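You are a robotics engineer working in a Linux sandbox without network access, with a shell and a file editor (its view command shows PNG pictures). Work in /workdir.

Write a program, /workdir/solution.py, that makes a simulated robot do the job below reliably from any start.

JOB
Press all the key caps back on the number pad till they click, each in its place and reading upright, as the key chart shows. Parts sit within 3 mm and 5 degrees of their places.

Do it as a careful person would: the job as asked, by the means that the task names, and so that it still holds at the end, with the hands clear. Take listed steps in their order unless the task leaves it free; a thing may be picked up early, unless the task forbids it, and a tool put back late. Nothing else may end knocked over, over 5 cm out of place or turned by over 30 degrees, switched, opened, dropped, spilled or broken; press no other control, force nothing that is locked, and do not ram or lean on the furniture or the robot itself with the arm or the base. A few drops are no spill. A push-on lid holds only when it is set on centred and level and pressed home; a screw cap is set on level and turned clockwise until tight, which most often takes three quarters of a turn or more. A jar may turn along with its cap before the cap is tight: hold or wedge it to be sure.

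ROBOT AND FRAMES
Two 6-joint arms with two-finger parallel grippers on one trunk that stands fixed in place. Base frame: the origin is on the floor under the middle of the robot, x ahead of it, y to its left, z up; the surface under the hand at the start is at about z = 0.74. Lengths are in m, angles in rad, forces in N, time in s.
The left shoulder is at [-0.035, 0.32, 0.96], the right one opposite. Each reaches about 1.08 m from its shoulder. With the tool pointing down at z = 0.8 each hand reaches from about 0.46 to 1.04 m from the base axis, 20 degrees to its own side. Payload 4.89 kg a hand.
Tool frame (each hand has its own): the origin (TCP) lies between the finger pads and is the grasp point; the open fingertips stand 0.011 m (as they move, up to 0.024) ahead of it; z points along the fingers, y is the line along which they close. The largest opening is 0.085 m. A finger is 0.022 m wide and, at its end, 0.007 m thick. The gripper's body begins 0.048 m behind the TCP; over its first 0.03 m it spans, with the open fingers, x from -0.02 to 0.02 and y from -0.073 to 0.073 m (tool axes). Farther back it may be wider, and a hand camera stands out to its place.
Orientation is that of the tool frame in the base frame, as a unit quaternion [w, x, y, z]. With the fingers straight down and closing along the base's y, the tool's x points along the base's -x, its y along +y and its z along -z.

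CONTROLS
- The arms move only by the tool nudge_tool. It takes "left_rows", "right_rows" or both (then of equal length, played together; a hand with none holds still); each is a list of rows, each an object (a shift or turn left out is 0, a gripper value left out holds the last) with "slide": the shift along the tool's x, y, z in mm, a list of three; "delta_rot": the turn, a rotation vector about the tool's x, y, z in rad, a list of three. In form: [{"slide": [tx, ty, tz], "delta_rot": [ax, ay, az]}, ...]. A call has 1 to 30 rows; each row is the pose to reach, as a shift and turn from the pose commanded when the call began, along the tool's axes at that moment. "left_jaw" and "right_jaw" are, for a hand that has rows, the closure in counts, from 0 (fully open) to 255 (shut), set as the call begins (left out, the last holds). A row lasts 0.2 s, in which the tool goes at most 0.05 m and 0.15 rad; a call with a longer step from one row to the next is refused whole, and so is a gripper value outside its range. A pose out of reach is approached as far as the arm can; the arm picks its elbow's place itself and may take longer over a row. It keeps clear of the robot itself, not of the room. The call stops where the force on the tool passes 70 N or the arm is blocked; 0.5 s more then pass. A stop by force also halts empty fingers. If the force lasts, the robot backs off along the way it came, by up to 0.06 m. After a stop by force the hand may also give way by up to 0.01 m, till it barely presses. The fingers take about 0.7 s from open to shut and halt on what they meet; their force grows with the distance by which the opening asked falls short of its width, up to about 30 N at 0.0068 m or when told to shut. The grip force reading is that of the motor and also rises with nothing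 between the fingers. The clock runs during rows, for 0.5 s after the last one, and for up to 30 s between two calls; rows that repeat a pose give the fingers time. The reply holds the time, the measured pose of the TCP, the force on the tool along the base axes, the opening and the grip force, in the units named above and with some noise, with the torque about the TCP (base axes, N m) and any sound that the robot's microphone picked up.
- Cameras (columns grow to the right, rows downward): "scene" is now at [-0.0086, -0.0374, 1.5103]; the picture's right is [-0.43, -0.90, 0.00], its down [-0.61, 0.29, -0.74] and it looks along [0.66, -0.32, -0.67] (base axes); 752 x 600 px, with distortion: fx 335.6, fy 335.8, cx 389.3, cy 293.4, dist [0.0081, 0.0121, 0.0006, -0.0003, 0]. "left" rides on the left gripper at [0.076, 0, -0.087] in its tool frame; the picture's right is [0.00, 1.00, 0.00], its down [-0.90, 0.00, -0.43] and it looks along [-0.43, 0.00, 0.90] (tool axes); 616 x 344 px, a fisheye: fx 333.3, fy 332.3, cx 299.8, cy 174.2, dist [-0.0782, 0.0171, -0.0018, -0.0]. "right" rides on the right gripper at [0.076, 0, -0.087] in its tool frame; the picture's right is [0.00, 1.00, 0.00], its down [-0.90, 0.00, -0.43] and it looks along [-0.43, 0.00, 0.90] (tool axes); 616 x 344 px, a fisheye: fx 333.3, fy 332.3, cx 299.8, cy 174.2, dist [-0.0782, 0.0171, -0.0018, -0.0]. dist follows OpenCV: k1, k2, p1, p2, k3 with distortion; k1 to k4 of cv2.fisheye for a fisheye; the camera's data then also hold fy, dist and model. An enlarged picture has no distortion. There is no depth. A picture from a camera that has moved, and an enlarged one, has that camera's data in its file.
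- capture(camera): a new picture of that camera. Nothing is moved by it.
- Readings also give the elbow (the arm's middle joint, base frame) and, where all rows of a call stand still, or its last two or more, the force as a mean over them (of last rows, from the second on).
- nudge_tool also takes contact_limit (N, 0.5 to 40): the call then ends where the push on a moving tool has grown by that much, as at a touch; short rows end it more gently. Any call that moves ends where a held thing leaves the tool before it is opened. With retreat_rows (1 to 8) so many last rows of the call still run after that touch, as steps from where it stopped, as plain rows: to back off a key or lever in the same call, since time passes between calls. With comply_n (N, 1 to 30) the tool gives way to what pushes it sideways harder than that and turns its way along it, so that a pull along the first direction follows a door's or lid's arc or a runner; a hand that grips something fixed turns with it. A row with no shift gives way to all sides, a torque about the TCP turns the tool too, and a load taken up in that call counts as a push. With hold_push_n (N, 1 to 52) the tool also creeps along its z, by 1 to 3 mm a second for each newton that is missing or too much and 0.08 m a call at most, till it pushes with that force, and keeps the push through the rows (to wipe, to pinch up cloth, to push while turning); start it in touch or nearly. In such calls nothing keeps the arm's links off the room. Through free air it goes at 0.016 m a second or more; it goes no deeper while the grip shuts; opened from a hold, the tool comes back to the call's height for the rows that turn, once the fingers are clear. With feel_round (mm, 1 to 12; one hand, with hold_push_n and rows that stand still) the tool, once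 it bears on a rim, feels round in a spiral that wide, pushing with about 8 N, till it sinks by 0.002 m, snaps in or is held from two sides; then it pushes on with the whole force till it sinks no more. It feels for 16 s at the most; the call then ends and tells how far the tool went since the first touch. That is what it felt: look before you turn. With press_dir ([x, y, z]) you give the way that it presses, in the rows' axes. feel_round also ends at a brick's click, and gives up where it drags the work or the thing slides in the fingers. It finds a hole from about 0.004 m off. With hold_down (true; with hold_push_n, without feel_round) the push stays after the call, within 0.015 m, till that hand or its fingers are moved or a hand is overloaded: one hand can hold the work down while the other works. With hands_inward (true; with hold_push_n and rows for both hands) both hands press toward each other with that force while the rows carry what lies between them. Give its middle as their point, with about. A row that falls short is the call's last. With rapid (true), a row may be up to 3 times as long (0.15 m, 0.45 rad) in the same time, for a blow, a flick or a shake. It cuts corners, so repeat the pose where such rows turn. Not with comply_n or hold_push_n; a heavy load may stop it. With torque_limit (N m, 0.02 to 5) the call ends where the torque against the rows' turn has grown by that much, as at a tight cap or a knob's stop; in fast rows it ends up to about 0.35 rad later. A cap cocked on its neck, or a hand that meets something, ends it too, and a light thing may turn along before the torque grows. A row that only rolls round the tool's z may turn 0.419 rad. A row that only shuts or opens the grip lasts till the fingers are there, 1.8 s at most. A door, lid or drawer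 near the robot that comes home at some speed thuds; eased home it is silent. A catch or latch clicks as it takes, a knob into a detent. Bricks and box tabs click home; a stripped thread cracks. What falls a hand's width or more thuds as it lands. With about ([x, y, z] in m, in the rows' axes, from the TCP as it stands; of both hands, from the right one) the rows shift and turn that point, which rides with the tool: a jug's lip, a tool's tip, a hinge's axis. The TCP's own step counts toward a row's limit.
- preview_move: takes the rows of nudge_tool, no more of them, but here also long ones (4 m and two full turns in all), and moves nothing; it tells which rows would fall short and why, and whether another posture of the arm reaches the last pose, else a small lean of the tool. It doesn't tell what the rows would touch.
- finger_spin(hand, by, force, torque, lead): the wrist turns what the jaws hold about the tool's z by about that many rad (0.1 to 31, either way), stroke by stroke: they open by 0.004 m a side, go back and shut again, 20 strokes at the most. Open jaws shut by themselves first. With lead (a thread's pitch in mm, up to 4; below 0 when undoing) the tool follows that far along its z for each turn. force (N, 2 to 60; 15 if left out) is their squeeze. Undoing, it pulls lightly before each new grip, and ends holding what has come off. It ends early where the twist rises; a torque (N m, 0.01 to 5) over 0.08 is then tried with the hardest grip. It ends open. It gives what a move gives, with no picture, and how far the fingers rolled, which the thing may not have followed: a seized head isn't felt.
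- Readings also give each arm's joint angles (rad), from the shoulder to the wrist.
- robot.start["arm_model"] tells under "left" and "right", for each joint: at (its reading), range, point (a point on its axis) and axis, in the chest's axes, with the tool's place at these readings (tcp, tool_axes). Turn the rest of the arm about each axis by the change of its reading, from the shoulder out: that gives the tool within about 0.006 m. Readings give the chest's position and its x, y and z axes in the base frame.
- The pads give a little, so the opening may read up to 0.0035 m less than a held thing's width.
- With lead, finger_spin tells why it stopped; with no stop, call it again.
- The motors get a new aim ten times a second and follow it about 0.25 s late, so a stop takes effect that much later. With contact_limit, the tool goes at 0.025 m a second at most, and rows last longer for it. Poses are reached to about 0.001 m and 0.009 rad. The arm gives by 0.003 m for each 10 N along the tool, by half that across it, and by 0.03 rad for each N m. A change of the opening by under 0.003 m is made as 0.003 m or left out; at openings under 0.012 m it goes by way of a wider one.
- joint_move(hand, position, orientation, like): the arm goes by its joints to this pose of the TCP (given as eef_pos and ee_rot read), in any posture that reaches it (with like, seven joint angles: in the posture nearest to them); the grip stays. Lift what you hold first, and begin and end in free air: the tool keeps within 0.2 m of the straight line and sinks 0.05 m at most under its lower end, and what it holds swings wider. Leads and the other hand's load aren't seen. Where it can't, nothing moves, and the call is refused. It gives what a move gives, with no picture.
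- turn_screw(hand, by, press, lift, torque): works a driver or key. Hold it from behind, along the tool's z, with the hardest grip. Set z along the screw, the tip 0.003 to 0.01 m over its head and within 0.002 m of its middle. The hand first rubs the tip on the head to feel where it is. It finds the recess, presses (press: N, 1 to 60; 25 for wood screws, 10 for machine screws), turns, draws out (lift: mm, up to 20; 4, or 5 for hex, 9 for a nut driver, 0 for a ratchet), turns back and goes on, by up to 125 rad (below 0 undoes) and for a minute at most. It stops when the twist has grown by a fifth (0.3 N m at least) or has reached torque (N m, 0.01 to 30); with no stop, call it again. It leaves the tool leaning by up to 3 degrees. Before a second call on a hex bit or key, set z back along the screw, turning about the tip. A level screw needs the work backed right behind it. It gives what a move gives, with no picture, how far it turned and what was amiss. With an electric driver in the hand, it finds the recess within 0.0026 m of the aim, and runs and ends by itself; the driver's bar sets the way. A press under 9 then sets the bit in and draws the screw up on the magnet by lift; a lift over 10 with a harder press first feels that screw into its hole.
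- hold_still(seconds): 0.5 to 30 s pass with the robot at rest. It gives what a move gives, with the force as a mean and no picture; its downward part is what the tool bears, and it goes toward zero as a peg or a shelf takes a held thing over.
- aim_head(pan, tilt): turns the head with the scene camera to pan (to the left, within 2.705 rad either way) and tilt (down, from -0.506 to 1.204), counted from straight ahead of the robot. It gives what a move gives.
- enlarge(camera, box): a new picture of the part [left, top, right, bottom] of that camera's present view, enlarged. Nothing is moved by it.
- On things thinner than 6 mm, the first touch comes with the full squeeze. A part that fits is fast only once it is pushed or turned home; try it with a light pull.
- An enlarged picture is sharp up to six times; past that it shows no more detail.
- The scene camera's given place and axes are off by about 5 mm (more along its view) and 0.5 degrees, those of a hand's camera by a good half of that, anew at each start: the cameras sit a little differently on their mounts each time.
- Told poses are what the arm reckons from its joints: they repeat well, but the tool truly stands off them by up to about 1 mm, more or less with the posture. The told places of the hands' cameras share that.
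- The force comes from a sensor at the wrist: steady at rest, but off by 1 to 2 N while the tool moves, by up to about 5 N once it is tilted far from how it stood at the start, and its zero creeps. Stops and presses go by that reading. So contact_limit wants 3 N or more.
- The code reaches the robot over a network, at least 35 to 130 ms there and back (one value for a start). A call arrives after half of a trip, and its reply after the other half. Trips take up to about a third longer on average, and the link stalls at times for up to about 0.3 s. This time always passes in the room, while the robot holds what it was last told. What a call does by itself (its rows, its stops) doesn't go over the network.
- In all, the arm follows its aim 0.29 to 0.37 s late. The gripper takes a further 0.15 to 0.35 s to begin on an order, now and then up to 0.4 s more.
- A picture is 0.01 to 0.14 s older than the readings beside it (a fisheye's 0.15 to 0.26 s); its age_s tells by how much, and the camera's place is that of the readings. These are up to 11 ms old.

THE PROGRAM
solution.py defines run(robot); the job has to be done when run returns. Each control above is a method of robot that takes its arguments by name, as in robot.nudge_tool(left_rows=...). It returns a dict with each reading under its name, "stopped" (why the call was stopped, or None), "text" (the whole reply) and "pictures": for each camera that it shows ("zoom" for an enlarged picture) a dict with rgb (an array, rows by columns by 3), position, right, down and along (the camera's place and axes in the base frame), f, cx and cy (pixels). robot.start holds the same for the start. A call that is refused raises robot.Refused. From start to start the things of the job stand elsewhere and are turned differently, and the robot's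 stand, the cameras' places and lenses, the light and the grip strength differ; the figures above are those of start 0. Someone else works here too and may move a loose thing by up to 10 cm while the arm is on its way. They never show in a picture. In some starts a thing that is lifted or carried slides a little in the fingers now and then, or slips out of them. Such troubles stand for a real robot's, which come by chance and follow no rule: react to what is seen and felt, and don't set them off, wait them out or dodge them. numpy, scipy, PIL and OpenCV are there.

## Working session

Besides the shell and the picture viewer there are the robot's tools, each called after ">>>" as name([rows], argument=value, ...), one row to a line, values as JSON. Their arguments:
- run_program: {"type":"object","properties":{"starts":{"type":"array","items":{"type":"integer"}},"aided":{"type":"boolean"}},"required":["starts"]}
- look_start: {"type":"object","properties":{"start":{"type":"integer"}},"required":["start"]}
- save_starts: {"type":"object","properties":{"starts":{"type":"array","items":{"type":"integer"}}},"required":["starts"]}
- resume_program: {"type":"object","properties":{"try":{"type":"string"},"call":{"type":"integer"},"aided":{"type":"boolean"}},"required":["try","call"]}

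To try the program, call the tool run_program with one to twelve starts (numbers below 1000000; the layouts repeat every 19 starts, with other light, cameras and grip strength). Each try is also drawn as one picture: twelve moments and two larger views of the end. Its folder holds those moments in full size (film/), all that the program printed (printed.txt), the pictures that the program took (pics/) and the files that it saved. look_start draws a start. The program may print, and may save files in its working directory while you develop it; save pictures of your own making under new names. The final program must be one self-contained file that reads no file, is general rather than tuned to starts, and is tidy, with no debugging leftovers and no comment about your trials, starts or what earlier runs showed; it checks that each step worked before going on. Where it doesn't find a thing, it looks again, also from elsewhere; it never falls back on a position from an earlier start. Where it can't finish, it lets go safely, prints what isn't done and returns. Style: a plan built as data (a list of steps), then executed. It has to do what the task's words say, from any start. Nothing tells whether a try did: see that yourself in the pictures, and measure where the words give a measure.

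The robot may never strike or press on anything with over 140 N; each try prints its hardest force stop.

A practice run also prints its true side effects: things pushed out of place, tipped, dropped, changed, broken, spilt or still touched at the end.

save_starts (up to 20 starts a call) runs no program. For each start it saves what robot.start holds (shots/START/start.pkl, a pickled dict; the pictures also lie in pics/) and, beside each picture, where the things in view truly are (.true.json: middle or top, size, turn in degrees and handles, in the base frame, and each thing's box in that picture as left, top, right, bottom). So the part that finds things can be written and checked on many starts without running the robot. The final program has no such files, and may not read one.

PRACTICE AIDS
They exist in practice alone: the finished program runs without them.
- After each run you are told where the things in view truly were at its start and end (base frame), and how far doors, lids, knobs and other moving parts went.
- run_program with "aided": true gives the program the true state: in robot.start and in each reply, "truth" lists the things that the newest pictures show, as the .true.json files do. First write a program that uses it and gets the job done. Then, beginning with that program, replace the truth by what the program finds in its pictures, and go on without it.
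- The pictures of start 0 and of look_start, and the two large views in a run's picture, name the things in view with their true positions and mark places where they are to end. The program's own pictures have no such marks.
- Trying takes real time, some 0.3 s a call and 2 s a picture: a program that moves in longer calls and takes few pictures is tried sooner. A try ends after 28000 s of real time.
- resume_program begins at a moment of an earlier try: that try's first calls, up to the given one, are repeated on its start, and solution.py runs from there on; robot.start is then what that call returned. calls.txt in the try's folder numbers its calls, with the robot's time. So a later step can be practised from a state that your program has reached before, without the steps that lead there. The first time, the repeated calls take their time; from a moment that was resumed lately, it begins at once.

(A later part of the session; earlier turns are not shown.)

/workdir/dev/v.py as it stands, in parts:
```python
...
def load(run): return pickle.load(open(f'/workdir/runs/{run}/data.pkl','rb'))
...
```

>>> run_program(starts=[151,2052,3053,4054,5055,6056,7057,8058,9059,10060,11061,12062])

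```text
start 151: the program ran to its end; ended at 865 s after 567 calls; force stops 0; side effects: none; picture: runs/022_start151/film.png
truly, at the start (base frame, m): num lock key cap middle [0.652, -0.264, 0.746], turned -97.0 degrees; slash key cap middle [0.704, -0.616, 0.746], turned 129.0 degrees; star key cap middle [0.578, -0.258, 0.746], turned -25.0 degrees; minus key cap middle [0.831, -0.274, 0.746], turned -136.0 degrees; seven key cap middle [0.808, -0.648, 0.746], turned -22.0 degrees; eight key cap middle [0.724, -0.533, 0.746], turned 149.0 degrees; nine key cap middle [0.669, -0.548, 0.746], turned -67.0 degrees; plus key cap middle [0.729, -0.34, 0.746], turned 153.0 degrees; four key cap middle [0.471, -0.594, 0.746], turned -6.0 degrees; five key cap middle [0.527, -0.58, 0.746], turned -175.0 degrees; six key cap middle [0.69, -0.681, 0.746], turned 73.0 degrees; one key cap middle [0.845, -0.183, 0.746], turned -121.0 degrees; two key cap middle [0.842, -0.47, 0.746], turned 83.0 degrees; three key cap middle [0.798, -0.218, 0.746], turned 119.0 degrees; enter key cap middle [0.705, -0.263, 0.746], turned -121.0 degrees; zero key cap middle [0.791, -0.323, 0.746], turned 69.0 degrees
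truly, at the end (base frame, m): num lock key cap middle [0.746, -0.411, 0.767], turned -90.0 degrees; slash key cap middle [0.746, -0.43, 0.767], turned -90.0 degrees; star key cap middle [0.746, -0.449, 0.767], turned -91.0 degrees; minus key cap middle [0.746, -0.468, 0.767], turned -90.0 degrees; seven key cap middle [0.727, -0.411, 0.767], turned -90.0 degrees; eight key cap middle [0.727, -0.43, 0.767], turned -90.0 degrees; nine key cap middle [0.727, -0.449, 0.767], turned -90.0 degrees; plus key cap middle [0.718, -0.468, 0.767], turned -90.0 degrees; four key cap middle [0.708, -0.411, 0.767], turned -91.0 degrees; five key cap middle [0.708, -0.43, 0.767], turned -89.0 degrees; six key cap middle [0.708, -0.449, 0.767], turned -90.0 degrees; one key cap middle [0.689, -0.411, 0.767], turned -90.0 degrees; two key cap middle [0.689, -0.43, 0.767], turned -89.0 degrees; three key cap middle [0.689, -0.449, 0.767], turned -91.0 degrees; enter key cap middle [0.68, -0.468, 0.767], turned -90.0 degrees; zero key cap middle [0.67, -0.421, 0.767], turned -91.0 degrees
All key caps are pressed home.

start 2052: the program ran to its end; ended at 1236 s after 791 calls; force stops 0; side effects: none; picture: runs/022_start2052/film.png
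truly, at the start (base frame, m): num lock key cap middle [0.556, -0.338, 0.746], turned -63.0 degrees; slash key cap middle [0.879, -0.495, 0.746], turned 97.0 degrees; star key cap middle [0.653, -0.357, 0.746], turned 89.0 degrees; minus key cap middle [0.861, -0.625, 0.746], turned 57.0 degrees; seven key cap middle [0.672, -0.584, 0.746], turned -103.0 degrees; eight key cap middle [0.701, -0.524, 0.746], turned -5.0 degrees; nine key cap middle [0.643, -0.204, 0.746], turned -15.0 degrees; plus key cap middle [0.83, -0.533, 0.746], turned -36.0 degrees; four key cap middle [0.741, -0.526, 0.746], turned 69.0 degrees; five key cap middle [0.756, -0.646, 0.746], turned -46.0 degrees; six key cap middle [0.715, -0.57, 0.746], turned 161.0 degrees; one key cap middle [0.615, -0.371, 0.746], turned -175.0 degrees; two key cap middle [0.791, -0.339, 0.746], turned 150.0 degrees; three key cap middle [0.717, -0.269, 0.746], turned 120.0 degrees; enter key cap middle [0.873, -0.355, 0.746], turned -28.0 degrees; zero key cap middle [0.719, -0.352, 0.746], turned 156.0 degrees
truly, at the end (base frame, m): num lock key cap middle [0.796, -0.412, 0.767], turned -89.0 degrees; slash key cap middle [0.796, -0.431, 0.767], turned -90.0 degrees; star key cap middle [0.796, -0.45, 0.767], turned -88.0 degrees; minus key cap middle [0.796, -0.469, 0.767], turned -91.0 degrees; seven key cap middle [0.777, -0.412, 0.767], turned -91.0 degrees; eight key cap middle [0.777, -0.431, 0.767], turned -91.0 degrees; nine key cap middle [0.777, -0.45, 0.767], turned -89.0 degrees; plus key cap middle [0.768, -0.469, 0.767], turned -90.0 degrees; four key cap middle [0.758, -0.412, 0.767], turned -90.0 degrees; five key cap middle [0.758, -0.431, 0.767], turned -90.0 degrees; six key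 cap middle [0.758, -0.45, 0.767], turned -90.0 degrees; one key cap middle [0.739, -0.411, 0.767], turned -90.0 degrees; two key cap middle [0.739, -0.43, 0.767], turned -90.0 degrees; three key cap middle [0.739, -0.449, 0.767], turned -91.0 degrees; enter key cap middle [0.73, -0.468, 0.767], turned -89.0 degrees; zero key cap middle [0.72, -0.421, 0.767], turned -91.0 degrees
Setback with the star cap: it slipped out of the fingers.
Setback with the star cap: the fingers did not shut on it.
Setback with the star cap: it slipped out of the fingers.
Setback with the minus cap: it slipped out of the fingers.
Setback with the plus cap: it slipped out of the fingers.
Setback with the four cap: it slipped out of the fingers.
All key caps are pressed home.

start 3053: the program ran to its end; ended at 825 s after 573 calls; force stops 0; side effects: none; picture: runs/022_start3053/film.png
truly, at the start (base frame, m): num lock key cap middle [0.492, -0.298, 0.746], turned 10.0 degrees; slash key cap middle [0.545, -0.626, 0.746], turned -137.0 degrees; star key cap middle [0.457, -0.213, 0.746], turned -122.0 degrees; minus key cap middle [0.706, -0.581, 0.746], turned -141.0 degrees; seven key cap middle [0.766, -0.683, 0.746], turned 172.0 degrees; eight key cap middle [0.529, -0.439, 0.746], turned 57.0 degrees; nine key cap middle [0.495, -0.363, 0.746], turned 103.0 degrees; plus key cap middle [0.766, -0.417, 0.746], turned 153.0 degrees; four key cap middle [0.556, -0.726, 0.746], turned 136.0 degrees; five key cap middle [0.746, -0.524, 0.746], turned -47.0 degrees; six key cap middle [0.659, -0.58, 0.746], turned 55.0 degrees; one key cap middle [0.635, -0.337, 0.746], turned 39.0 degrees; two key cap middle [0.553, -0.327, 0.746], turned -158.0 degrees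; three key cap middle [0.623, -0.286, 0.746], turned 69.0 degrees; enter key cap middle [0.758, -0.344, 0.746], turned -102.0 degrees; zero key cap middle [0.677, -0.641, 0.746], turned -58.0 degrees
truly, at the end (base frame, m): num lock key cap middle [0.697, -0.411, 0.767], turned -90.0 degrees; slash key cap middle [0.697, -0.43, 0.767], turned -90.0 degrees; star key cap middle [0.697, -0.449, 0.767], turned -91.0 degrees; minus key cap middle [0.697, -0.468, 0.767], turned -90.0 degrees; seven key cap middle [0.678, -0.411, 0.767], turned -90.0 degrees; eight key cap middle [0.678, -0.43, 0.767], turned -89.0 degrees; nine key cap middle [0.678, -0.449, 0.767], turned -89.0 degrees; plus key cap middle [0.668, -0.468, 0.767], turned -90.0 degrees; four key cap middle [0.659, -0.411, 0.767], turned -90.0 degrees; five key cap middle [0.659, -0.43, 0.767], turned -90.0 degrees; six key cap middle [0.659, -0.449, 0.767], turned -91.0 degrees; one key cap middle [0.64, -0.411, 0.767], turned -90.0 degrees; two key cap middle [0.64, -0.43, 0.767], turned -90.0 degrees; three key cap middle [0.64, -0.449, 0.767], turned -91.0 degrees; enter key cap middle [0.63, -0.468, 0.767], turned -90.0 degrees; zero key cap middle [0.621, -0.421, 0.767], turned -90.0 degrees
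All key caps are pressed home.

start 4054: the program ran to its end; ended at 829 s after 575 calls; force stops 0; side effects: none; picture: runs/022_start4054/film.png
truly, at the start (base frame, m): num lock key cap middle [0.681, -0.198, 0.746], turned -44.0 degrees; slash key cap middle [0.673, -0.385, 0.746], turned -19.0 degrees; star key cap middle [0.866, -0.526, 0.746], turned -70.0 degrees; minus key cap middle [0.779, -0.609, 0.746], turned 55.0 degrees; seven key cap middle [0.658, -0.516, 0.746], turned 112.0 degrees; eight key cap middle [0.869, -0.358, 0.746], turned -5.0 degrees; nine key cap middle [0.752, -0.296, 0.746], turned 13.0 degrees; plus key cap middle [0.851, -0.187, 0.746], turned 99.0 degrees; four key cap middle [0.792, -0.54, 0.746], turned -20.0 degrees; five key cap middle [0.886, -0.575, 0.746], turned -12.0 degrees; six key cap middle [0.824, -0.622, 0.746], turned 42.0 degrees; one key cap middle [0.617, -0.315, 0.746], turned -89.0 degrees; two key cap middle [0.718, -0.431, 0.746], turned -4.0 degrees; three key cap middle [0.907, -0.365, 0.746], turned 139.0 degrees; enter key cap middle [0.854, -0.278, 0.746], turned 19.0 degrees; zero key cap middle [0.58, -0.629, 0.746], turned -161.0 degrees
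truly, at the end (base frame, m): num lock key cap middle [0.847, -0.411, 0.767], turned -90.0 degrees; slash key cap middle [0.848, -0.43, 0.767], turned -90.0 degrees; star key cap middle [0.848, -0.449, 0.767], turned -90.0 degrees; minus key cap middle [0.848, -0.468, 0.767], turned -90.0 degrees; seven key cap middle [0.828, -0.411, 0.767], turned -90.0 degrees; eight key cap middle [0.829, -0.43, 0.767], turned -89.0 degrees; nine key cap middle [0.829, -0.449, 0.767], turned -92.0 degrees; plus key cap middle [0.819, -0.468, 0.767], turned -89.0 degrees; four key cap middle [0.809, -0.411, 0.767], turned -90.0 degrees; five key cap middle [0.81, -0.43, 0.767], turned -89.0 degrees; six key cap middle [0.81, -0.449, 0.767], turned -89.0 degrees; one key cap middle [0.79, -0.411, 0.767], turned -90.0 degrees; two key cap middle [0.791, -0.43, 0.767], turned -90.0 degrees; three key cap middle [0.791, -0.449, 0.767], turned -90.0 degrees; enter key cap middle [0.781, -0.468, 0.767], turned -90.0 degrees; zero key cap middle [0.771, -0.421, 0.767], turned -89.0 degrees
All key caps are pressed home.

start 5055: the program ran to its end; ended at 897 s after 600 calls; force stops 0; side effects: none; picture: runs/022_start5055/film.png
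truly, at the start (base frame, m): num lock key cap middle [0.519, -0.411, 0.746], turned -76.0 degrees; slash key cap middle [0.541, -0.35, 0.746], turned -20.0 degrees; star key cap middle [0.733, -0.413, 0.746], turned 172.0 degrees; minus key cap middle [0.687, -0.329, 0.746], turned 39.0 degrees; seven key cap middle [0.419, -0.682, 0.746], turned 144.0 degrees; eight key cap middle [0.736, -0.551, 0.746], turned 96.0 degrees; nine key cap middle [0.486, -0.33, 0.746], turned 153.0 degrees; plus key cap middle [0.637, -0.275, 0.746], turned 77.0 degrees; four key cap middle [0.392, -0.644, 0.746], turned -82.0 degrees; five key cap middle [0.589, -0.32, 0.746], turned -68.0 degrees; six key cap middle [0.56, -0.647, 0.746], turned -87.0 degrees; one key cap middle [0.693, -0.192, 0.746], turned -166.0 degrees; two key cap middle [0.342, -0.422, 0.746], turned -36.0 degrees; three key cap middle [0.44, -0.235, 0.746], turned 91.0 degrees; enter key cap middle [0.41, -0.519, 0.746], turned -53.0 degrees; zero key cap middle [0.478, -0.565, 0.746], turned -2.0 degrees
truly, at the end (base frame, m): num lock key cap middle [0.646, -0.411, 0.767], turned -90.0 degrees; slash key cap middle [0.646, -0.43, 0.767], turned -90.0 degrees; star key cap middle [0.646, -0.449, 0.767], turned -88.0 degrees; minus key cap middle [0.646, -0.468, 0.767], turned -91.0 degrees; seven key cap middle [0.627, -0.411, 0.767], turned -91.0 degrees; eight key cap middle [0.627, -0.43, 0.767], turned -89.0 degrees; nine key cap middle [0.627, -0.449, 0.767], turned -91.0 degrees; plus key cap middle [0.618, -0.468, 0.767], turned -90.0 degrees; four key cap middle [0.608, -0.411, 0.767], turned -90.0 degrees; five key cap middle [0.608, -0.43, 0.767], turned -89.0 degrees; six key cap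 middle [0.608, -0.449, 0.767], turned -90.0 degrees; one key cap middle [0.589, -0.411, 0.767], turned -90.0 degrees; two key cap middle [0.589, -0.43, 0.767], turned -90.0 degrees; three key cap middle [0.589, -0.449, 0.767], turned -90.0 degrees; enter key cap middle [0.58, -0.468, 0.767], turned -90.0 degrees; zero key cap middle [0.57, -0.421, 0.767], turned -90.0 degrees
Setback with the star cap: the fingers did not shut on it.
Setback with the dot cap: it slipped out of the fingers.
All key caps are pressed home.

start 6056: the program ran to its end; ended at 1038 s after 664 calls; force stops 0; side effects: none; picture: runs/022_start6056/film.png
truly, at the start (base frame, m): num lock key cap middle [0.497, -0.224, 0.746], turned -6.0 degrees; slash key cap middle [0.829, -0.741, 0.746], turned 15.0 degrees; star key cap middle [0.737, -0.299, 0.746], turned -59.0 degrees; minus key cap middle [0.511, -0.566, 0.746], turned 163.0 degrees; seven key cap middle [0.846, -0.596, 0.746], turned -65.0 degrees; eight key cap middle [0.654, -0.581, 0.746], turned -105.0 degrees; nine key cap middle [0.51, -0.461, 0.746], turned 51.0 degrees; plus key cap middle [0.606, -0.328, 0.746], turned -99.0 degrees; four key cap middle [0.58, -0.492, 0.746], turned 141.0 degrees; five key cap middle [0.771, -0.515, 0.746], turned -130.0 degrees; six key cap middle [0.797, -0.25, 0.746], turned -2.0 degrees; one key cap middle [0.791, -0.302, 0.746], turned 154.0 degrees; two key cap middle [0.739, -0.244, 0.746], turned -45.0 degrees; three key cap middle [0.807, -0.566, 0.746], turned 72.0 degrees; enter key cap middle [0.685, -0.214, 0.746], turned 13.0 degrees; zero key cap middle [0.557, -0.379, 0.746], turned 124.0 degrees
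truly, at the end (base frame, m): num lock key cap middle [0.746, -0.411, 0.767], turned -90.0 degrees; slash key cap middle [0.746, -0.43, 0.767], turned -88.0 degrees; star key cap middle [0.746, -0.449, 0.767], turned -90.0 degrees; minus key cap middle [0.746, -0.468, 0.767], turned -89.0 degrees; seven key cap middle [0.727, -0.411, 0.767], turned -88.0 degrees; eight key cap middle [0.727, -0.43, 0.767], turned -90.0 degrees; nine key cap middle [0.727, -0.449, 0.767], turned -90.0 degrees; plus key cap middle [0.718, -0.468, 0.767], turned -90.0 degrees; four key cap middle [0.708, -0.411, 0.767], turned -91.0 degrees; five key cap middle [0.708, -0.43, 0.767], turned -90.0 degrees; six key cap middle [0.708, -0.449, 0.767], turned -89.0 degrees; one key cap middle [0.689, -0.411, 0.767], turned -90.0 degrees; two key cap middle [0.689, -0.43, 0.767], turned -90.0 degrees; three key cap middle [0.689, -0.449, 0.767], turned -90.0 degrees; enter key cap middle [0.68, -0.468, 0.767], turned -90.0 degrees; zero key cap middle [0.67, -0.421, 0.767], turned -90.0 degrees
Setback with the slash cap: it slipped out of the fingers.
Setback with the three cap: it slipped out of the fingers.
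All key caps are pressed home.

start 7057: the program ran to its end; ended at 1113 s after 693 calls; force stops 0; side effects: none; picture: runs/022_start7057/film.png
truly, at the start (base frame, m): num lock key cap middle [0.6, -0.322, 0.746], turned 168.0 degrees; slash key cap middle [0.696, -0.347, 0.746], turned 114.0 degrees; star key cap middle [0.589, -0.391, 0.746], turned 28.0 degrees; minus key cap middle [0.487, -0.473, 0.746], turned 124.0 degrees; seven key cap middle [0.482, -0.429, 0.746], turned 164.0 degrees; eight key cap middle [0.681, -0.391, 0.746], turned 85.0 degrees; nine key cap middle [0.693, -0.667, 0.746], turned 165.0 degrees; plus key cap middle [0.701, -0.284, 0.746], turned -64.0 degrees; four key cap middle [0.727, -0.628, 0.746], turned 28.0 degrees; five key cap middle [0.726, -0.745, 0.746], turned 160.0 degrees; six key cap middle [0.616, -0.67, 0.746], turned 59.0 degrees; one key cap middle [0.562, -0.609, 0.746], turned -67.0 degrees; two key cap middle [0.67, -0.238, 0.746], turned -82.0 degrees; three key cap middle [0.532, -0.407, 0.746], turned 58.0 degrees; enter key cap middle [0.817, -0.273, 0.746], turned 52.0 degrees; zero key cap middle [0.42, -0.369, 0.746], turned -159.0 degrees
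truly, at the end (base frame, m): num lock key cap middle [0.698, -0.461, 0.767], turned -90.0 degrees; slash key cap middle [0.698, -0.48, 0.767], turned -89.0 degrees; star key cap middle [0.698, -0.499, 0.767], turned -89.0 degrees; minus key cap middle [0.698, -0.518, 0.767], turned -90.0 degrees; seven key cap middle [0.679, -0.461, 0.767], turned -90.0 degrees; eight key cap middle [0.679, -0.48, 0.767], turned -90.0 degrees; nine key cap middle [0.679, -0.499, 0.767], turned -88.0 degrees; plus key cap middle [0.669, -0.518, 0.767], turned -89.0 degrees; four key cap middle [0.66, -0.461, 0.767], turned -90.0 degrees; five key cap middle [0.66, -0.48, 0.767], turned -90.0 degrees; six key cap middle [0.66, -0.499, 0.767], turned -90.0 degrees; one key cap middle [0.641, -0.461, 0.767], turned -90.0 degrees; two key cap middle [0.641, -0.48, 0.767], turned -90.0 degrees; three key cap middle [0.641, -0.499, 0.767], turned -90.0 degrees; enter key cap middle [0.631, -0.519, 0.767], turned -89.0 degrees; zero key cap middle [0.622, -0.471, 0.767], turned -90.0 degrees
Setback with the slash cap: the fingers did not shut on it.
Setback with the star cap: it slipped out of the fingers.
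All key caps are pressed home.

start 8058: the program ran to its end; ended at 1240 s after 778 calls; force stops 0; side effects: none; picture: runs/022_start8058/film.png
truly, at the start (base frame, m): num lock key cap middle [0.868, -0.371, 0.746], turned -38.0 degrees; slash key cap middle [0.731, -0.69, 0.746], turned -51.0 degrees; star key cap middle [0.829, -0.54, 0.746], turned -16.0 degrees; minus key cap middle [0.674, -0.399, 0.746], turned -112.0 degrees; seven key cap middle [0.815, -0.63, 0.746], turned 161.0 degrees; eight key cap middle [0.66, -0.698, 0.746], turned -1.0 degrees; nine key cap middle [0.875, -0.503, 0.746], turned -76.0 degrees; plus key cap middle [0.699, -0.304, 0.746], turned 15.0 degrees; four key cap middle [0.593, -0.641, 0.746], turned -134.0 degrees; five key cap middle [0.593, -0.535, 0.746], turned 122.0 degrees; six key cap middle [0.698, -0.607, 0.746], turned -94.0 degrees; one key cap middle [0.575, -0.492, 0.746], turned -91.0 degrees; two key cap middle [0.713, -0.226, 0.746], turned -59.0 degrees; three key cap middle [0.743, -0.302, 0.746], turned -129.0 degrees; enter key cap middle [0.76, -0.588, 0.746], turned 136.0 degrees; zero key cap middle [0.522, -0.476, 0.746], turned -99.0 degrees
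truly, at the end (base frame, m): num lock key cap middle [0.798, -0.411, 0.767], turned -91.0 degrees; slash key cap middle [0.798, -0.43, 0.767], turned -91.0 degrees; star key cap middle [0.798, -0.449, 0.767], turned -90.0 degrees; minus key cap middle [0.798, -0.468, 0.767], turned -89.0 degrees; seven key cap middle [0.779, -0.411, 0.767], turned -90.0 degrees; eight key cap middle [0.779, -0.43, 0.767], turned -90.0 degrees; nine key cap middle [0.779, -0.449, 0.767], turned -91.0 degrees; plus key cap middle [0.769, -0.468, 0.767], turned -90.0 degrees; four key cap middle [0.76, -0.411, 0.767], turned -90.0 degrees; five key cap middle [0.76, -0.43, 0.767], turned -90.0 degrees; six key cap middle [0.76, -0.449, 0.767], turned -91.0 degrees; one key cap middle [0.741, -0.411, 0.767], turned -91.0 degrees; two key cap middle [0.741, -0.43, 0.767], turned -90.0 degrees; three key cap middle [0.741, -0.449, 0.767], turned -90.0 degrees; enter key cap middle [0.731, -0.468, 0.767], turned -90.0 degrees; zero key cap middle [0.722, -0.421, 0.767], turned -90.0 degrees
Setback with the seven cap: it slipped out of the fingers.
Setback with the plus cap: it slipped out of the fingers.
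Setback with the plus cap: the fingers did not shut on it.
Setback with the three cap: it met something over its stem.
Setback with the three cap: it slipped out of the fingers.
Setback with the three cap: it slipped out of the fingers.
All key caps are pressed home.

start 9059: the program ran to its end; ended at 997 s after 681 calls; force stops 0; side effects: none; picture: runs/022_start9059/film.png
truly, at the start (base frame, m): num lock key cap middle [0.635, -0.356, 0.746], turned -19.0 degrees; slash key cap middle [0.626, -0.613, 0.746], turned -90.0 degrees; star key cap middle [0.767, -0.31, 0.746], turned -141.0 degrees; minus key cap middle [0.518, -0.452, 0.746], turned 52.0 degrees; seven key cap middle [0.597, -0.448, 0.746], turned 76.0 degrees; eight key cap middle [0.787, -0.73, 0.746], turned 80.0 degrees; nine key cap middle [0.715, -0.625, 0.746], turned -71.0 degrees; plus key cap middle [0.672, -0.241, 0.746], turned -119.0 degrees; four key cap middle [0.56, -0.49, 0.746], turned -149.0 degrees; five key cap middle [0.705, -0.576, 0.746], turned -95.0 degrees; six key cap middle [0.553, -0.289, 0.746], turned 176.0 degrees; one key cap middle [0.846, -0.285, 0.746], turned 56.0 degrees; two key cap middle [0.665, -0.606, 0.746], turned 167.0 degrees; three key cap middle [0.704, -0.342, 0.746], turned 82.0 degrees; enter key cap middle [0.535, -0.401, 0.746], turned -58.0 degrees; zero key cap middle [0.67, -0.292, 0.746], turned -21.0 degrees
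truly, at the end (base frame, m): num lock key cap middle [0.747, -0.411, 0.767], turned -90.0 degrees; slash key cap middle [0.747, -0.43, 0.767], turned -90.0 degrees; star key cap middle [0.747, -0.449, 0.767], turned -90.0 degrees; minus key cap middle [0.747, -0.468, 0.767], turned -90.0 degrees; seven key cap middle [0.728, -0.411, 0.767], turned -91.0 degrees; eight key cap middle [0.728, -0.43, 0.767], turned -90.0 degrees; nine key cap middle [0.728, -0.449, 0.767], turned -90.0 degrees; plus key cap middle [0.718, -0.468, 0.767], turned -90.0 degrees; four key cap middle [0.709, -0.411, 0.767], turned -90.0 degrees; five key cap middle [0.709, -0.43, 0.767], turned -90.0 degrees; six key cap middle [0.709, -0.449, 0.767], turned -90.0 degrees; one key cap middle [0.69, -0.411, 0.767], turned -89.0 degrees; two key cap middle [0.69, -0.43, 0.767], turned -90.0 degrees; three key cap middle [0.69, -0.449, 0.767], turned -90.0 degrees; enter key cap middle [0.68, -0.468, 0.767], turned -90.0 degrees; zero key cap middle [0.671, -0.421, 0.767], turned -90.0 degrees
Setback with the star cap: it slipped out of the fingers.
Setback with the eight cap: it slipped out of the fingers.
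Setback with the zero cap: it slipped out of the fingers.
All key caps are pressed home.

start 10060: the program ran to its end; ended at 873 s after 586 calls; force stops 0; side effects: none; picture: runs/022_start10060/film.png
truly, at the start (base frame, m): num lock key cap middle [0.6, -0.195, 0.746], turned 59.0 degrees; slash key cap middle [0.579, -0.363, 0.746], turned 63.0 degrees; star key cap middle [0.61, -0.243, 0.746], turned -145.0 degrees; minus key cap middle [0.539, -0.411, 0.746], turned 105.0 degrees; seven key cap middle [0.665, -0.534, 0.746], turned 147.0 degrees; eight key cap middle [0.406, -0.482, 0.746], turned -164.0 degrees; nine key cap middle [0.491, -0.327, 0.746], turned -111.0 degrees; plus key cap middle [0.762, -0.332, 0.746], turned -107.0 degrees; four key cap middle [0.486, -0.514, 0.746], turned 146.0 degrees; five key cap middle [0.482, -0.429, 0.746], turned -149.0 degrees; six key cap middle [0.632, -0.606, 0.746], turned -34.0 degrees; one key cap middle [0.638, -0.299, 0.746], turned -122.0 degrees; two key cap middle [0.443, -0.284, 0.746], turned -132.0 degrees; three key cap middle [0.567, -0.297, 0.746], turned -47.0 degrees; enter key cap middle [0.787, -0.436, 0.746], turned -135.0 degrees; zero key cap middle [0.811, -0.714, 0.746], turned -71.0 degrees
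truly, at the end (base frame, m): num lock key cap middle [0.696, -0.411, 0.767], turned -89.0 degrees; slash key cap middle [0.696, -0.43, 0.767], turned -90.0 degrees; star key cap middle [0.696, -0.449, 0.767], turned -89.0 degrees; minus key cap middle [0.696, -0.468, 0.767], turned -90.0 degrees; seven key cap middle [0.677, -0.411, 0.767], turned -90.0 degrees; eight key cap middle [0.677, -0.43, 0.767], turned -89.0 degrees; nine key cap middle [0.677, -0.449, 0.767], turned -90.0 degrees; plus key cap middle [0.668, -0.468, 0.767], turned -90.0 degrees; four key cap middle [0.658, -0.411, 0.767], turned -90.0 degrees; five key cap middle [0.658, -0.43, 0.767], turned -90.0 degrees; six key cap middle [0.658, -0.449, 0.767], turned -91.0 degrees; one key cap middle [0.639, -0.411, 0.767], turned -90.0 degrees; two key cap middle [0.639, -0.43, 0.767], turned -90.0 degrees; three key cap middle [0.639, -0.449, 0.767], turned -89.0 degrees; enter key cap middle [0.63, -0.468, 0.767], turned -92.0 degrees; zero key cap middle [0.62, -0.421, 0.767], turned -91.0 degrees
Setback with the one cap: the fingers did not shut on it.
All key caps are pressed home.

start 11061: the program ran to its end; ended at 1150 s after 682 calls; force stops 0; side effects: none; picture: runs/022_start11061/film.png
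truly, at the start (base frame, m): num lock key cap middle [0.5, -0.227, 0.746], turned 53.0 degrees; slash key cap middle [0.568, -0.686, 0.746], turned -8.0 degrees; star key cap middle [0.64, -0.347, 0.746], turned -16.0 degrees; minus key cap middle [0.652, -0.589, 0.746], turned 125.0 degrees; seven key cap middle [0.499, -0.423, 0.746], turned 172.0 degrees; eight key cap middle [0.737, -0.45, 0.746], turned 89.0 degrees; nine key cap middle [0.6, -0.2, 0.746], turned -51.0 degrees; plus key cap middle [0.372, -0.312, 0.746], turned 52.0 degrees; four key cap middle [0.54, -0.349, 0.746], turned -27.0 degrees; five key cap middle [0.571, -0.584, 0.746], turned -26.0 degrees; six key cap middle [0.609, -0.662, 0.746], turned -39.0 degrees; one key cap middle [0.704, -0.199, 0.746], turned 75.0 degrees; two key cap middle [0.718, -0.265, 0.746], turned 47.0 degrees; three key cap middle [0.667, -0.536, 0.746], turned 13.0 degrees; enter key cap middle [0.539, -0.525, 0.746], turned 144.0 degrees; zero key cap middle [0.492, -0.365, 0.746], turned 33.0 degrees
truly, at the end (base frame, m): num lock key cap middle [0.646, -0.411, 0.767], turned -91.0 degrees; slash key cap middle [0.646, -0.43, 0.767], turned -90.0 degrees; star key cap middle [0.646, -0.449, 0.767], turned -90.0 degrees; minus key cap middle [0.647, -0.468, 0.767], turned -89.0 degrees; seven key cap middle [0.627, -0.411, 0.767], turned -90.0 degrees; eight key cap middle [0.627, -0.43, 0.767], turned -90.0 degrees; nine key cap middle [0.627, -0.449, 0.767], turned -90.0 degrees; plus key cap middle [0.618, -0.468, 0.767], turned -90.0 degrees; four key cap middle [0.608, -0.411, 0.767], turned -90.0 degrees; five key cap middle [0.608, -0.43, 0.767], turned -90.0 degrees; six key cap middle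 [0.608, -0.449, 0.767], turned -90.0 degrees; one key cap middle [0.589, -0.411, 0.767], turned -90.0 degrees; two key cap middle [0.589, -0.43, 0.767], turned -89.0 degrees; three key cap middle [0.589, -0.449, 0.767], turned -91.0 degrees; enter key cap middle [0.58, -0.468, 0.767], turned -88.0 degrees; zero key cap middle [0.57, -0.421, 0.767], turned -90.0 degrees
Setback with the four cap: it slipped out of the fingers.
Setback with the three cap: it slipped out of the fingers.
All key caps are pressed home.

start 12062: the program ran to its end; ended at 844 s after 582 calls; force stops 0; side effects: none; picture: runs/022_start12062/film.png
truly, at the start (base frame, m): num lock key cap middle [0.529, -0.236, 0.746], turned -124.0 degrees; slash key cap middle [0.658, -0.783, 0.746], turned -66.0 degrees; star key cap middle [0.725, -0.299, 0.746], turned -108.0 degrees; minus key cap middle [0.543, -0.63, 0.746], turned -143.0 degrees; seven key cap middle [0.474, -0.411, 0.746], turned -104.0 degrees; eight key cap middle [0.493, -0.462, 0.746], turned 171.0 degrees; nine key cap middle [0.775, -0.391, 0.746], turned -170.0 degrees; plus key cap middle [0.724, -0.363, 0.746], turned -89.0 degrees; four key cap middle [0.767, -0.678, 0.746], turned -22.0 degrees; five key cap middle [0.72, -0.543, 0.746], turned 172.0 degrees; six key cap middle [0.564, -0.401, 0.746], turned 165.0 degrees; one key cap middle [0.639, -0.289, 0.746], turned -57.0 degrees; two key cap middle [0.593, -0.327, 0.746], turned -171.0 degrees; three key cap middle [0.728, -0.227, 0.746], turned 176.0 degrees; enter key cap middle [0.656, -0.536, 0.746], turned 116.0 degrees; zero key cap middle [0.556, -0.48, 0.746], turned -4.0 degrees
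truly, at the end (base frame, m): num lock key cap middle [0.696, -0.411, 0.767], turned -89.0 degrees; slash key cap middle [0.696, -0.43, 0.767], turned -90.0 degrees; star key cap middle [0.696, -0.449, 0.767], turned -88.0 degrees; minus key cap middle [0.696, -0.468, 0.767], turned -89.0 degrees; seven key cap middle [0.677, -0.411, 0.767], turned -88.0 degrees; eight key cap middle [0.677, -0.43, 0.767], turned -91.0 degrees; nine key cap middle [0.677, -0.449, 0.767], turned -89.0 degrees; plus key cap middle [0.668, -0.468, 0.767], turned -90.0 degrees; four key cap middle [0.658, -0.411, 0.767], turned -90.0 degrees; five key cap middle [0.658, -0.43, 0.767], turned -90.0 degrees; six key cap middle [0.658, -0.449, 0.767], turned -90.0 degrees; one key cap middle [0.639, -0.411, 0.767], turned -90.0 degrees; two key cap middle [0.639, -0.43, 0.767], turned -90.0 degrees; three key cap middle [0.639, -0.449, 0.767], turned -90.0 degrees; enter key cap middle [0.63, -0.468, 0.767], turned -90.0 degrees; zero key cap middle [0.62, -0.421, 0.767], turned -91.0 degrees
Setback with the star cap: the fingers did not shut on it.
All key caps are pressed home.
```

```bash
cd /workdir; python3 - <<'E'
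import cv2,glob,numpy as np
ims=[]
for d in sorted(glob.glob('runs/022_start*')):
    f=sorted(glob.glob(d+'/pics/*_zoom.png'),key=lambda f:int(f.split('/')[-1].split('_')[0]))[-1]
    im=cv2.resize(cv2.imread(f)[::-1,::-1][70:-70,100:-100],(260,298),interpolation=cv2.INTER_AREA).copy()
    cv2.putText(im,d.split('start')[1],(4,16),0,0.55,(0,255,255),2); ims.append(im)
cv2.imwrite('/tmp/a.png',np.vstack([np.hstack(ims[k:k+4]) for k in (0,4,8)]))
# empty grips: two close looks in a row with only a pad look between them
import json
rows=[]
for s in (5055,10060,12062,7057):
    fs=sorted(glob.glob(f'runs/022_start{s}/pics/*_zoom.png'),key=lambda f:int(f.split('/')[-1].split('_')[0]))
    J=[json.load(open(f[:-3]+'json')) for f in fs]
    z=[round(j['position'][2]-.74,2) for j in J]
    for i in range(30,len(fs)-3):
        if abs(z[i]-.16)<.011 and J[i]['f']<2500 and abs(z[i+1]-.25)<.011 and abs(z[i-1]-.25)<.011:
            print(s,fs[i][-12:],z[i-1:i+8])
            k=next(k for k in range(i+1,len(fs)) if abs(z[k]-.16)<.011)
            print('   cam',J[i]['position'],'->',J[k]['position'])
            rows.append(np.hstack([cv2.resize(cv2.imread(fs[m]),(200,200),interpolation=cv2.INTER_AREA) for m in (i,k)])); break
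cv2.imwrite('/tmp/b.png',np.hstack(rows))
E
python3 dev/drift2.py $(ls runs | grep -E '^022_') | cut -c1-60; cmp solution.py runs/022_start151/solution.py && echo same
```

```text
5055 192_zoom.png [0.25, 0.16, 0.25, 0.17, 0.25, 0.4, 0.4, 0.4, 0.4]
   cam [0.6566, -0.4135, 0.8987] -> [0.57, -0.4502, 0.9105]
10060 456_zoom.png [0.25, 0.16, 0.25, 0.17, 0.25, 0.4, 0.4, 0.4, 0.4]
   cam [0.5627, -0.2986, 0.8995] -> [0.5624, -0.4115, 0.9108]
12062 195_zoom.png [0.25, 0.16, 0.25, 0.17, 0.25, 0.4, 0.4, 0.16, 0.16]
   cam [0.6499, -0.296, 0.899] -> [0.6208, -0.4481, 0.9111]
7057 170_zoom.png [0.25, 0.16, 0.25, 0.17, 0.25, 0.4, 0.4, 0.4, 0.16]
   cam [0.6202, -0.3464, 0.8985] -> [0.6201, -0.4809, 0.9106]
022_start10060 total [0.3 0.1] 
022_start11061 total [ 0.8 -0.2] 
022_start12062 total [0.1 0.3] 1:-1.0,0.1 1:1.7,-0.3 -90:-1.
022_start151 total [0.1 0. ] 
022_start2052 total [ 0.2 -0.3] 
022_start3053 total [ 0.3 -0.2] 
022_start4054 total [1.6 1. ] -91:1.5,0.5
022_start5055 total [ 0.  -0.6] 
022_start6056 total [ 0.4 -0.3] -0:0.4,0.9
022_start7057 total [1.8 0.1] -90:1.3,0.1
022_start8058 total [ 1.5 -0.5] 90:1.3,-0.3
022_start9059 total [0.2 0.1] -1:0.1,1.1 -90:0.1,-1.0
same
```

View /tmp/a.png

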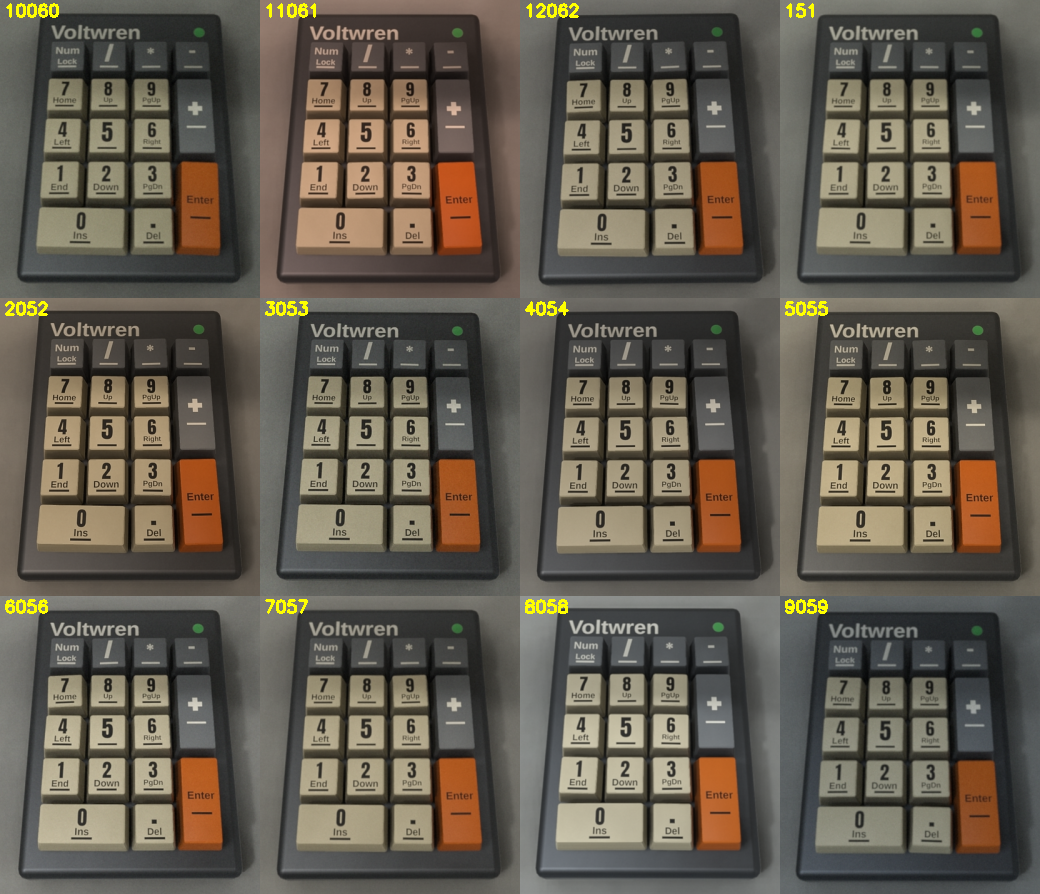

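```bash
cd /workdir; python3 - <<'E'
import cv2,glob,numpy as np,json
rows=[]
for s,n in ((5055,192),(10060,456),(12062,195),(7057,170)):
    fs=sorted(glob.glob(f'runs/022_start{s}/pics/*_zoom.png'),key=lambda f:int(f.split('/')[-1].split('_')[0]))
    J=[json.load(open(f[:-3]+'json')) for f in fs]
    i=[int(f.split('/')[-1].split('_')[0]) for f in fs].index(n)
    k=next(k for k in range(i+1,len(fs)) if abs(J[k]['position'][2]-J[i]['position'][2])<.003)
    print(s,'moved mm',round(1000*np.linalg.norm(np.subtract(J[i]['position'],J[k]['position'])[:2])))
    rows.append(np.vstack([cv2.resize(cv2.imread(fs[m]),(180,180),interpolation=cv2.INTER_AREA) for m in (i,k)]))
cv2.imwrite('/tmp/b.png',np.hstack(rows))
E
cat runs/022_*/printed.txt | sed 's/.*cap: //' | sort | uniq -c; grep -l slipped runs/022_*/printed.txt | wc -l; grep -n "open(\|truth\|SABOT" solution.py; head -8 solution.py
```

```text
5055 moved mm 72
10060 moved mm 86
12062 moved mm 76
7057 moved mm 83
     12 All key caps are pressed home.
      1 it met something over its stem.
     18 it slipped out of the fingers.
      6 the fingers did not shut on it.
7
"""Press the loose key caps back on the number pad, as the key chart shows.

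The signs are read off the chart.  The right hand finds the pad and the caps,
takes each cap by its upper edge (no finger fits between seated caps), sets it
on its stem, lets go and presses it home with the shut fingertips.  A cap that
has moved or fallen is looked for, stood on its foot again and taken anew.
"""
from collections import namedtuple
```

View /tmp/b.png

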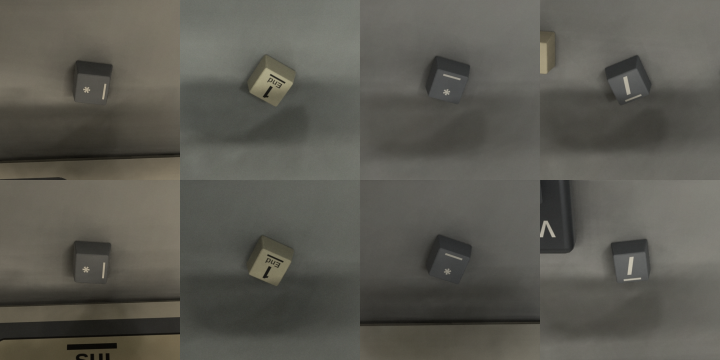

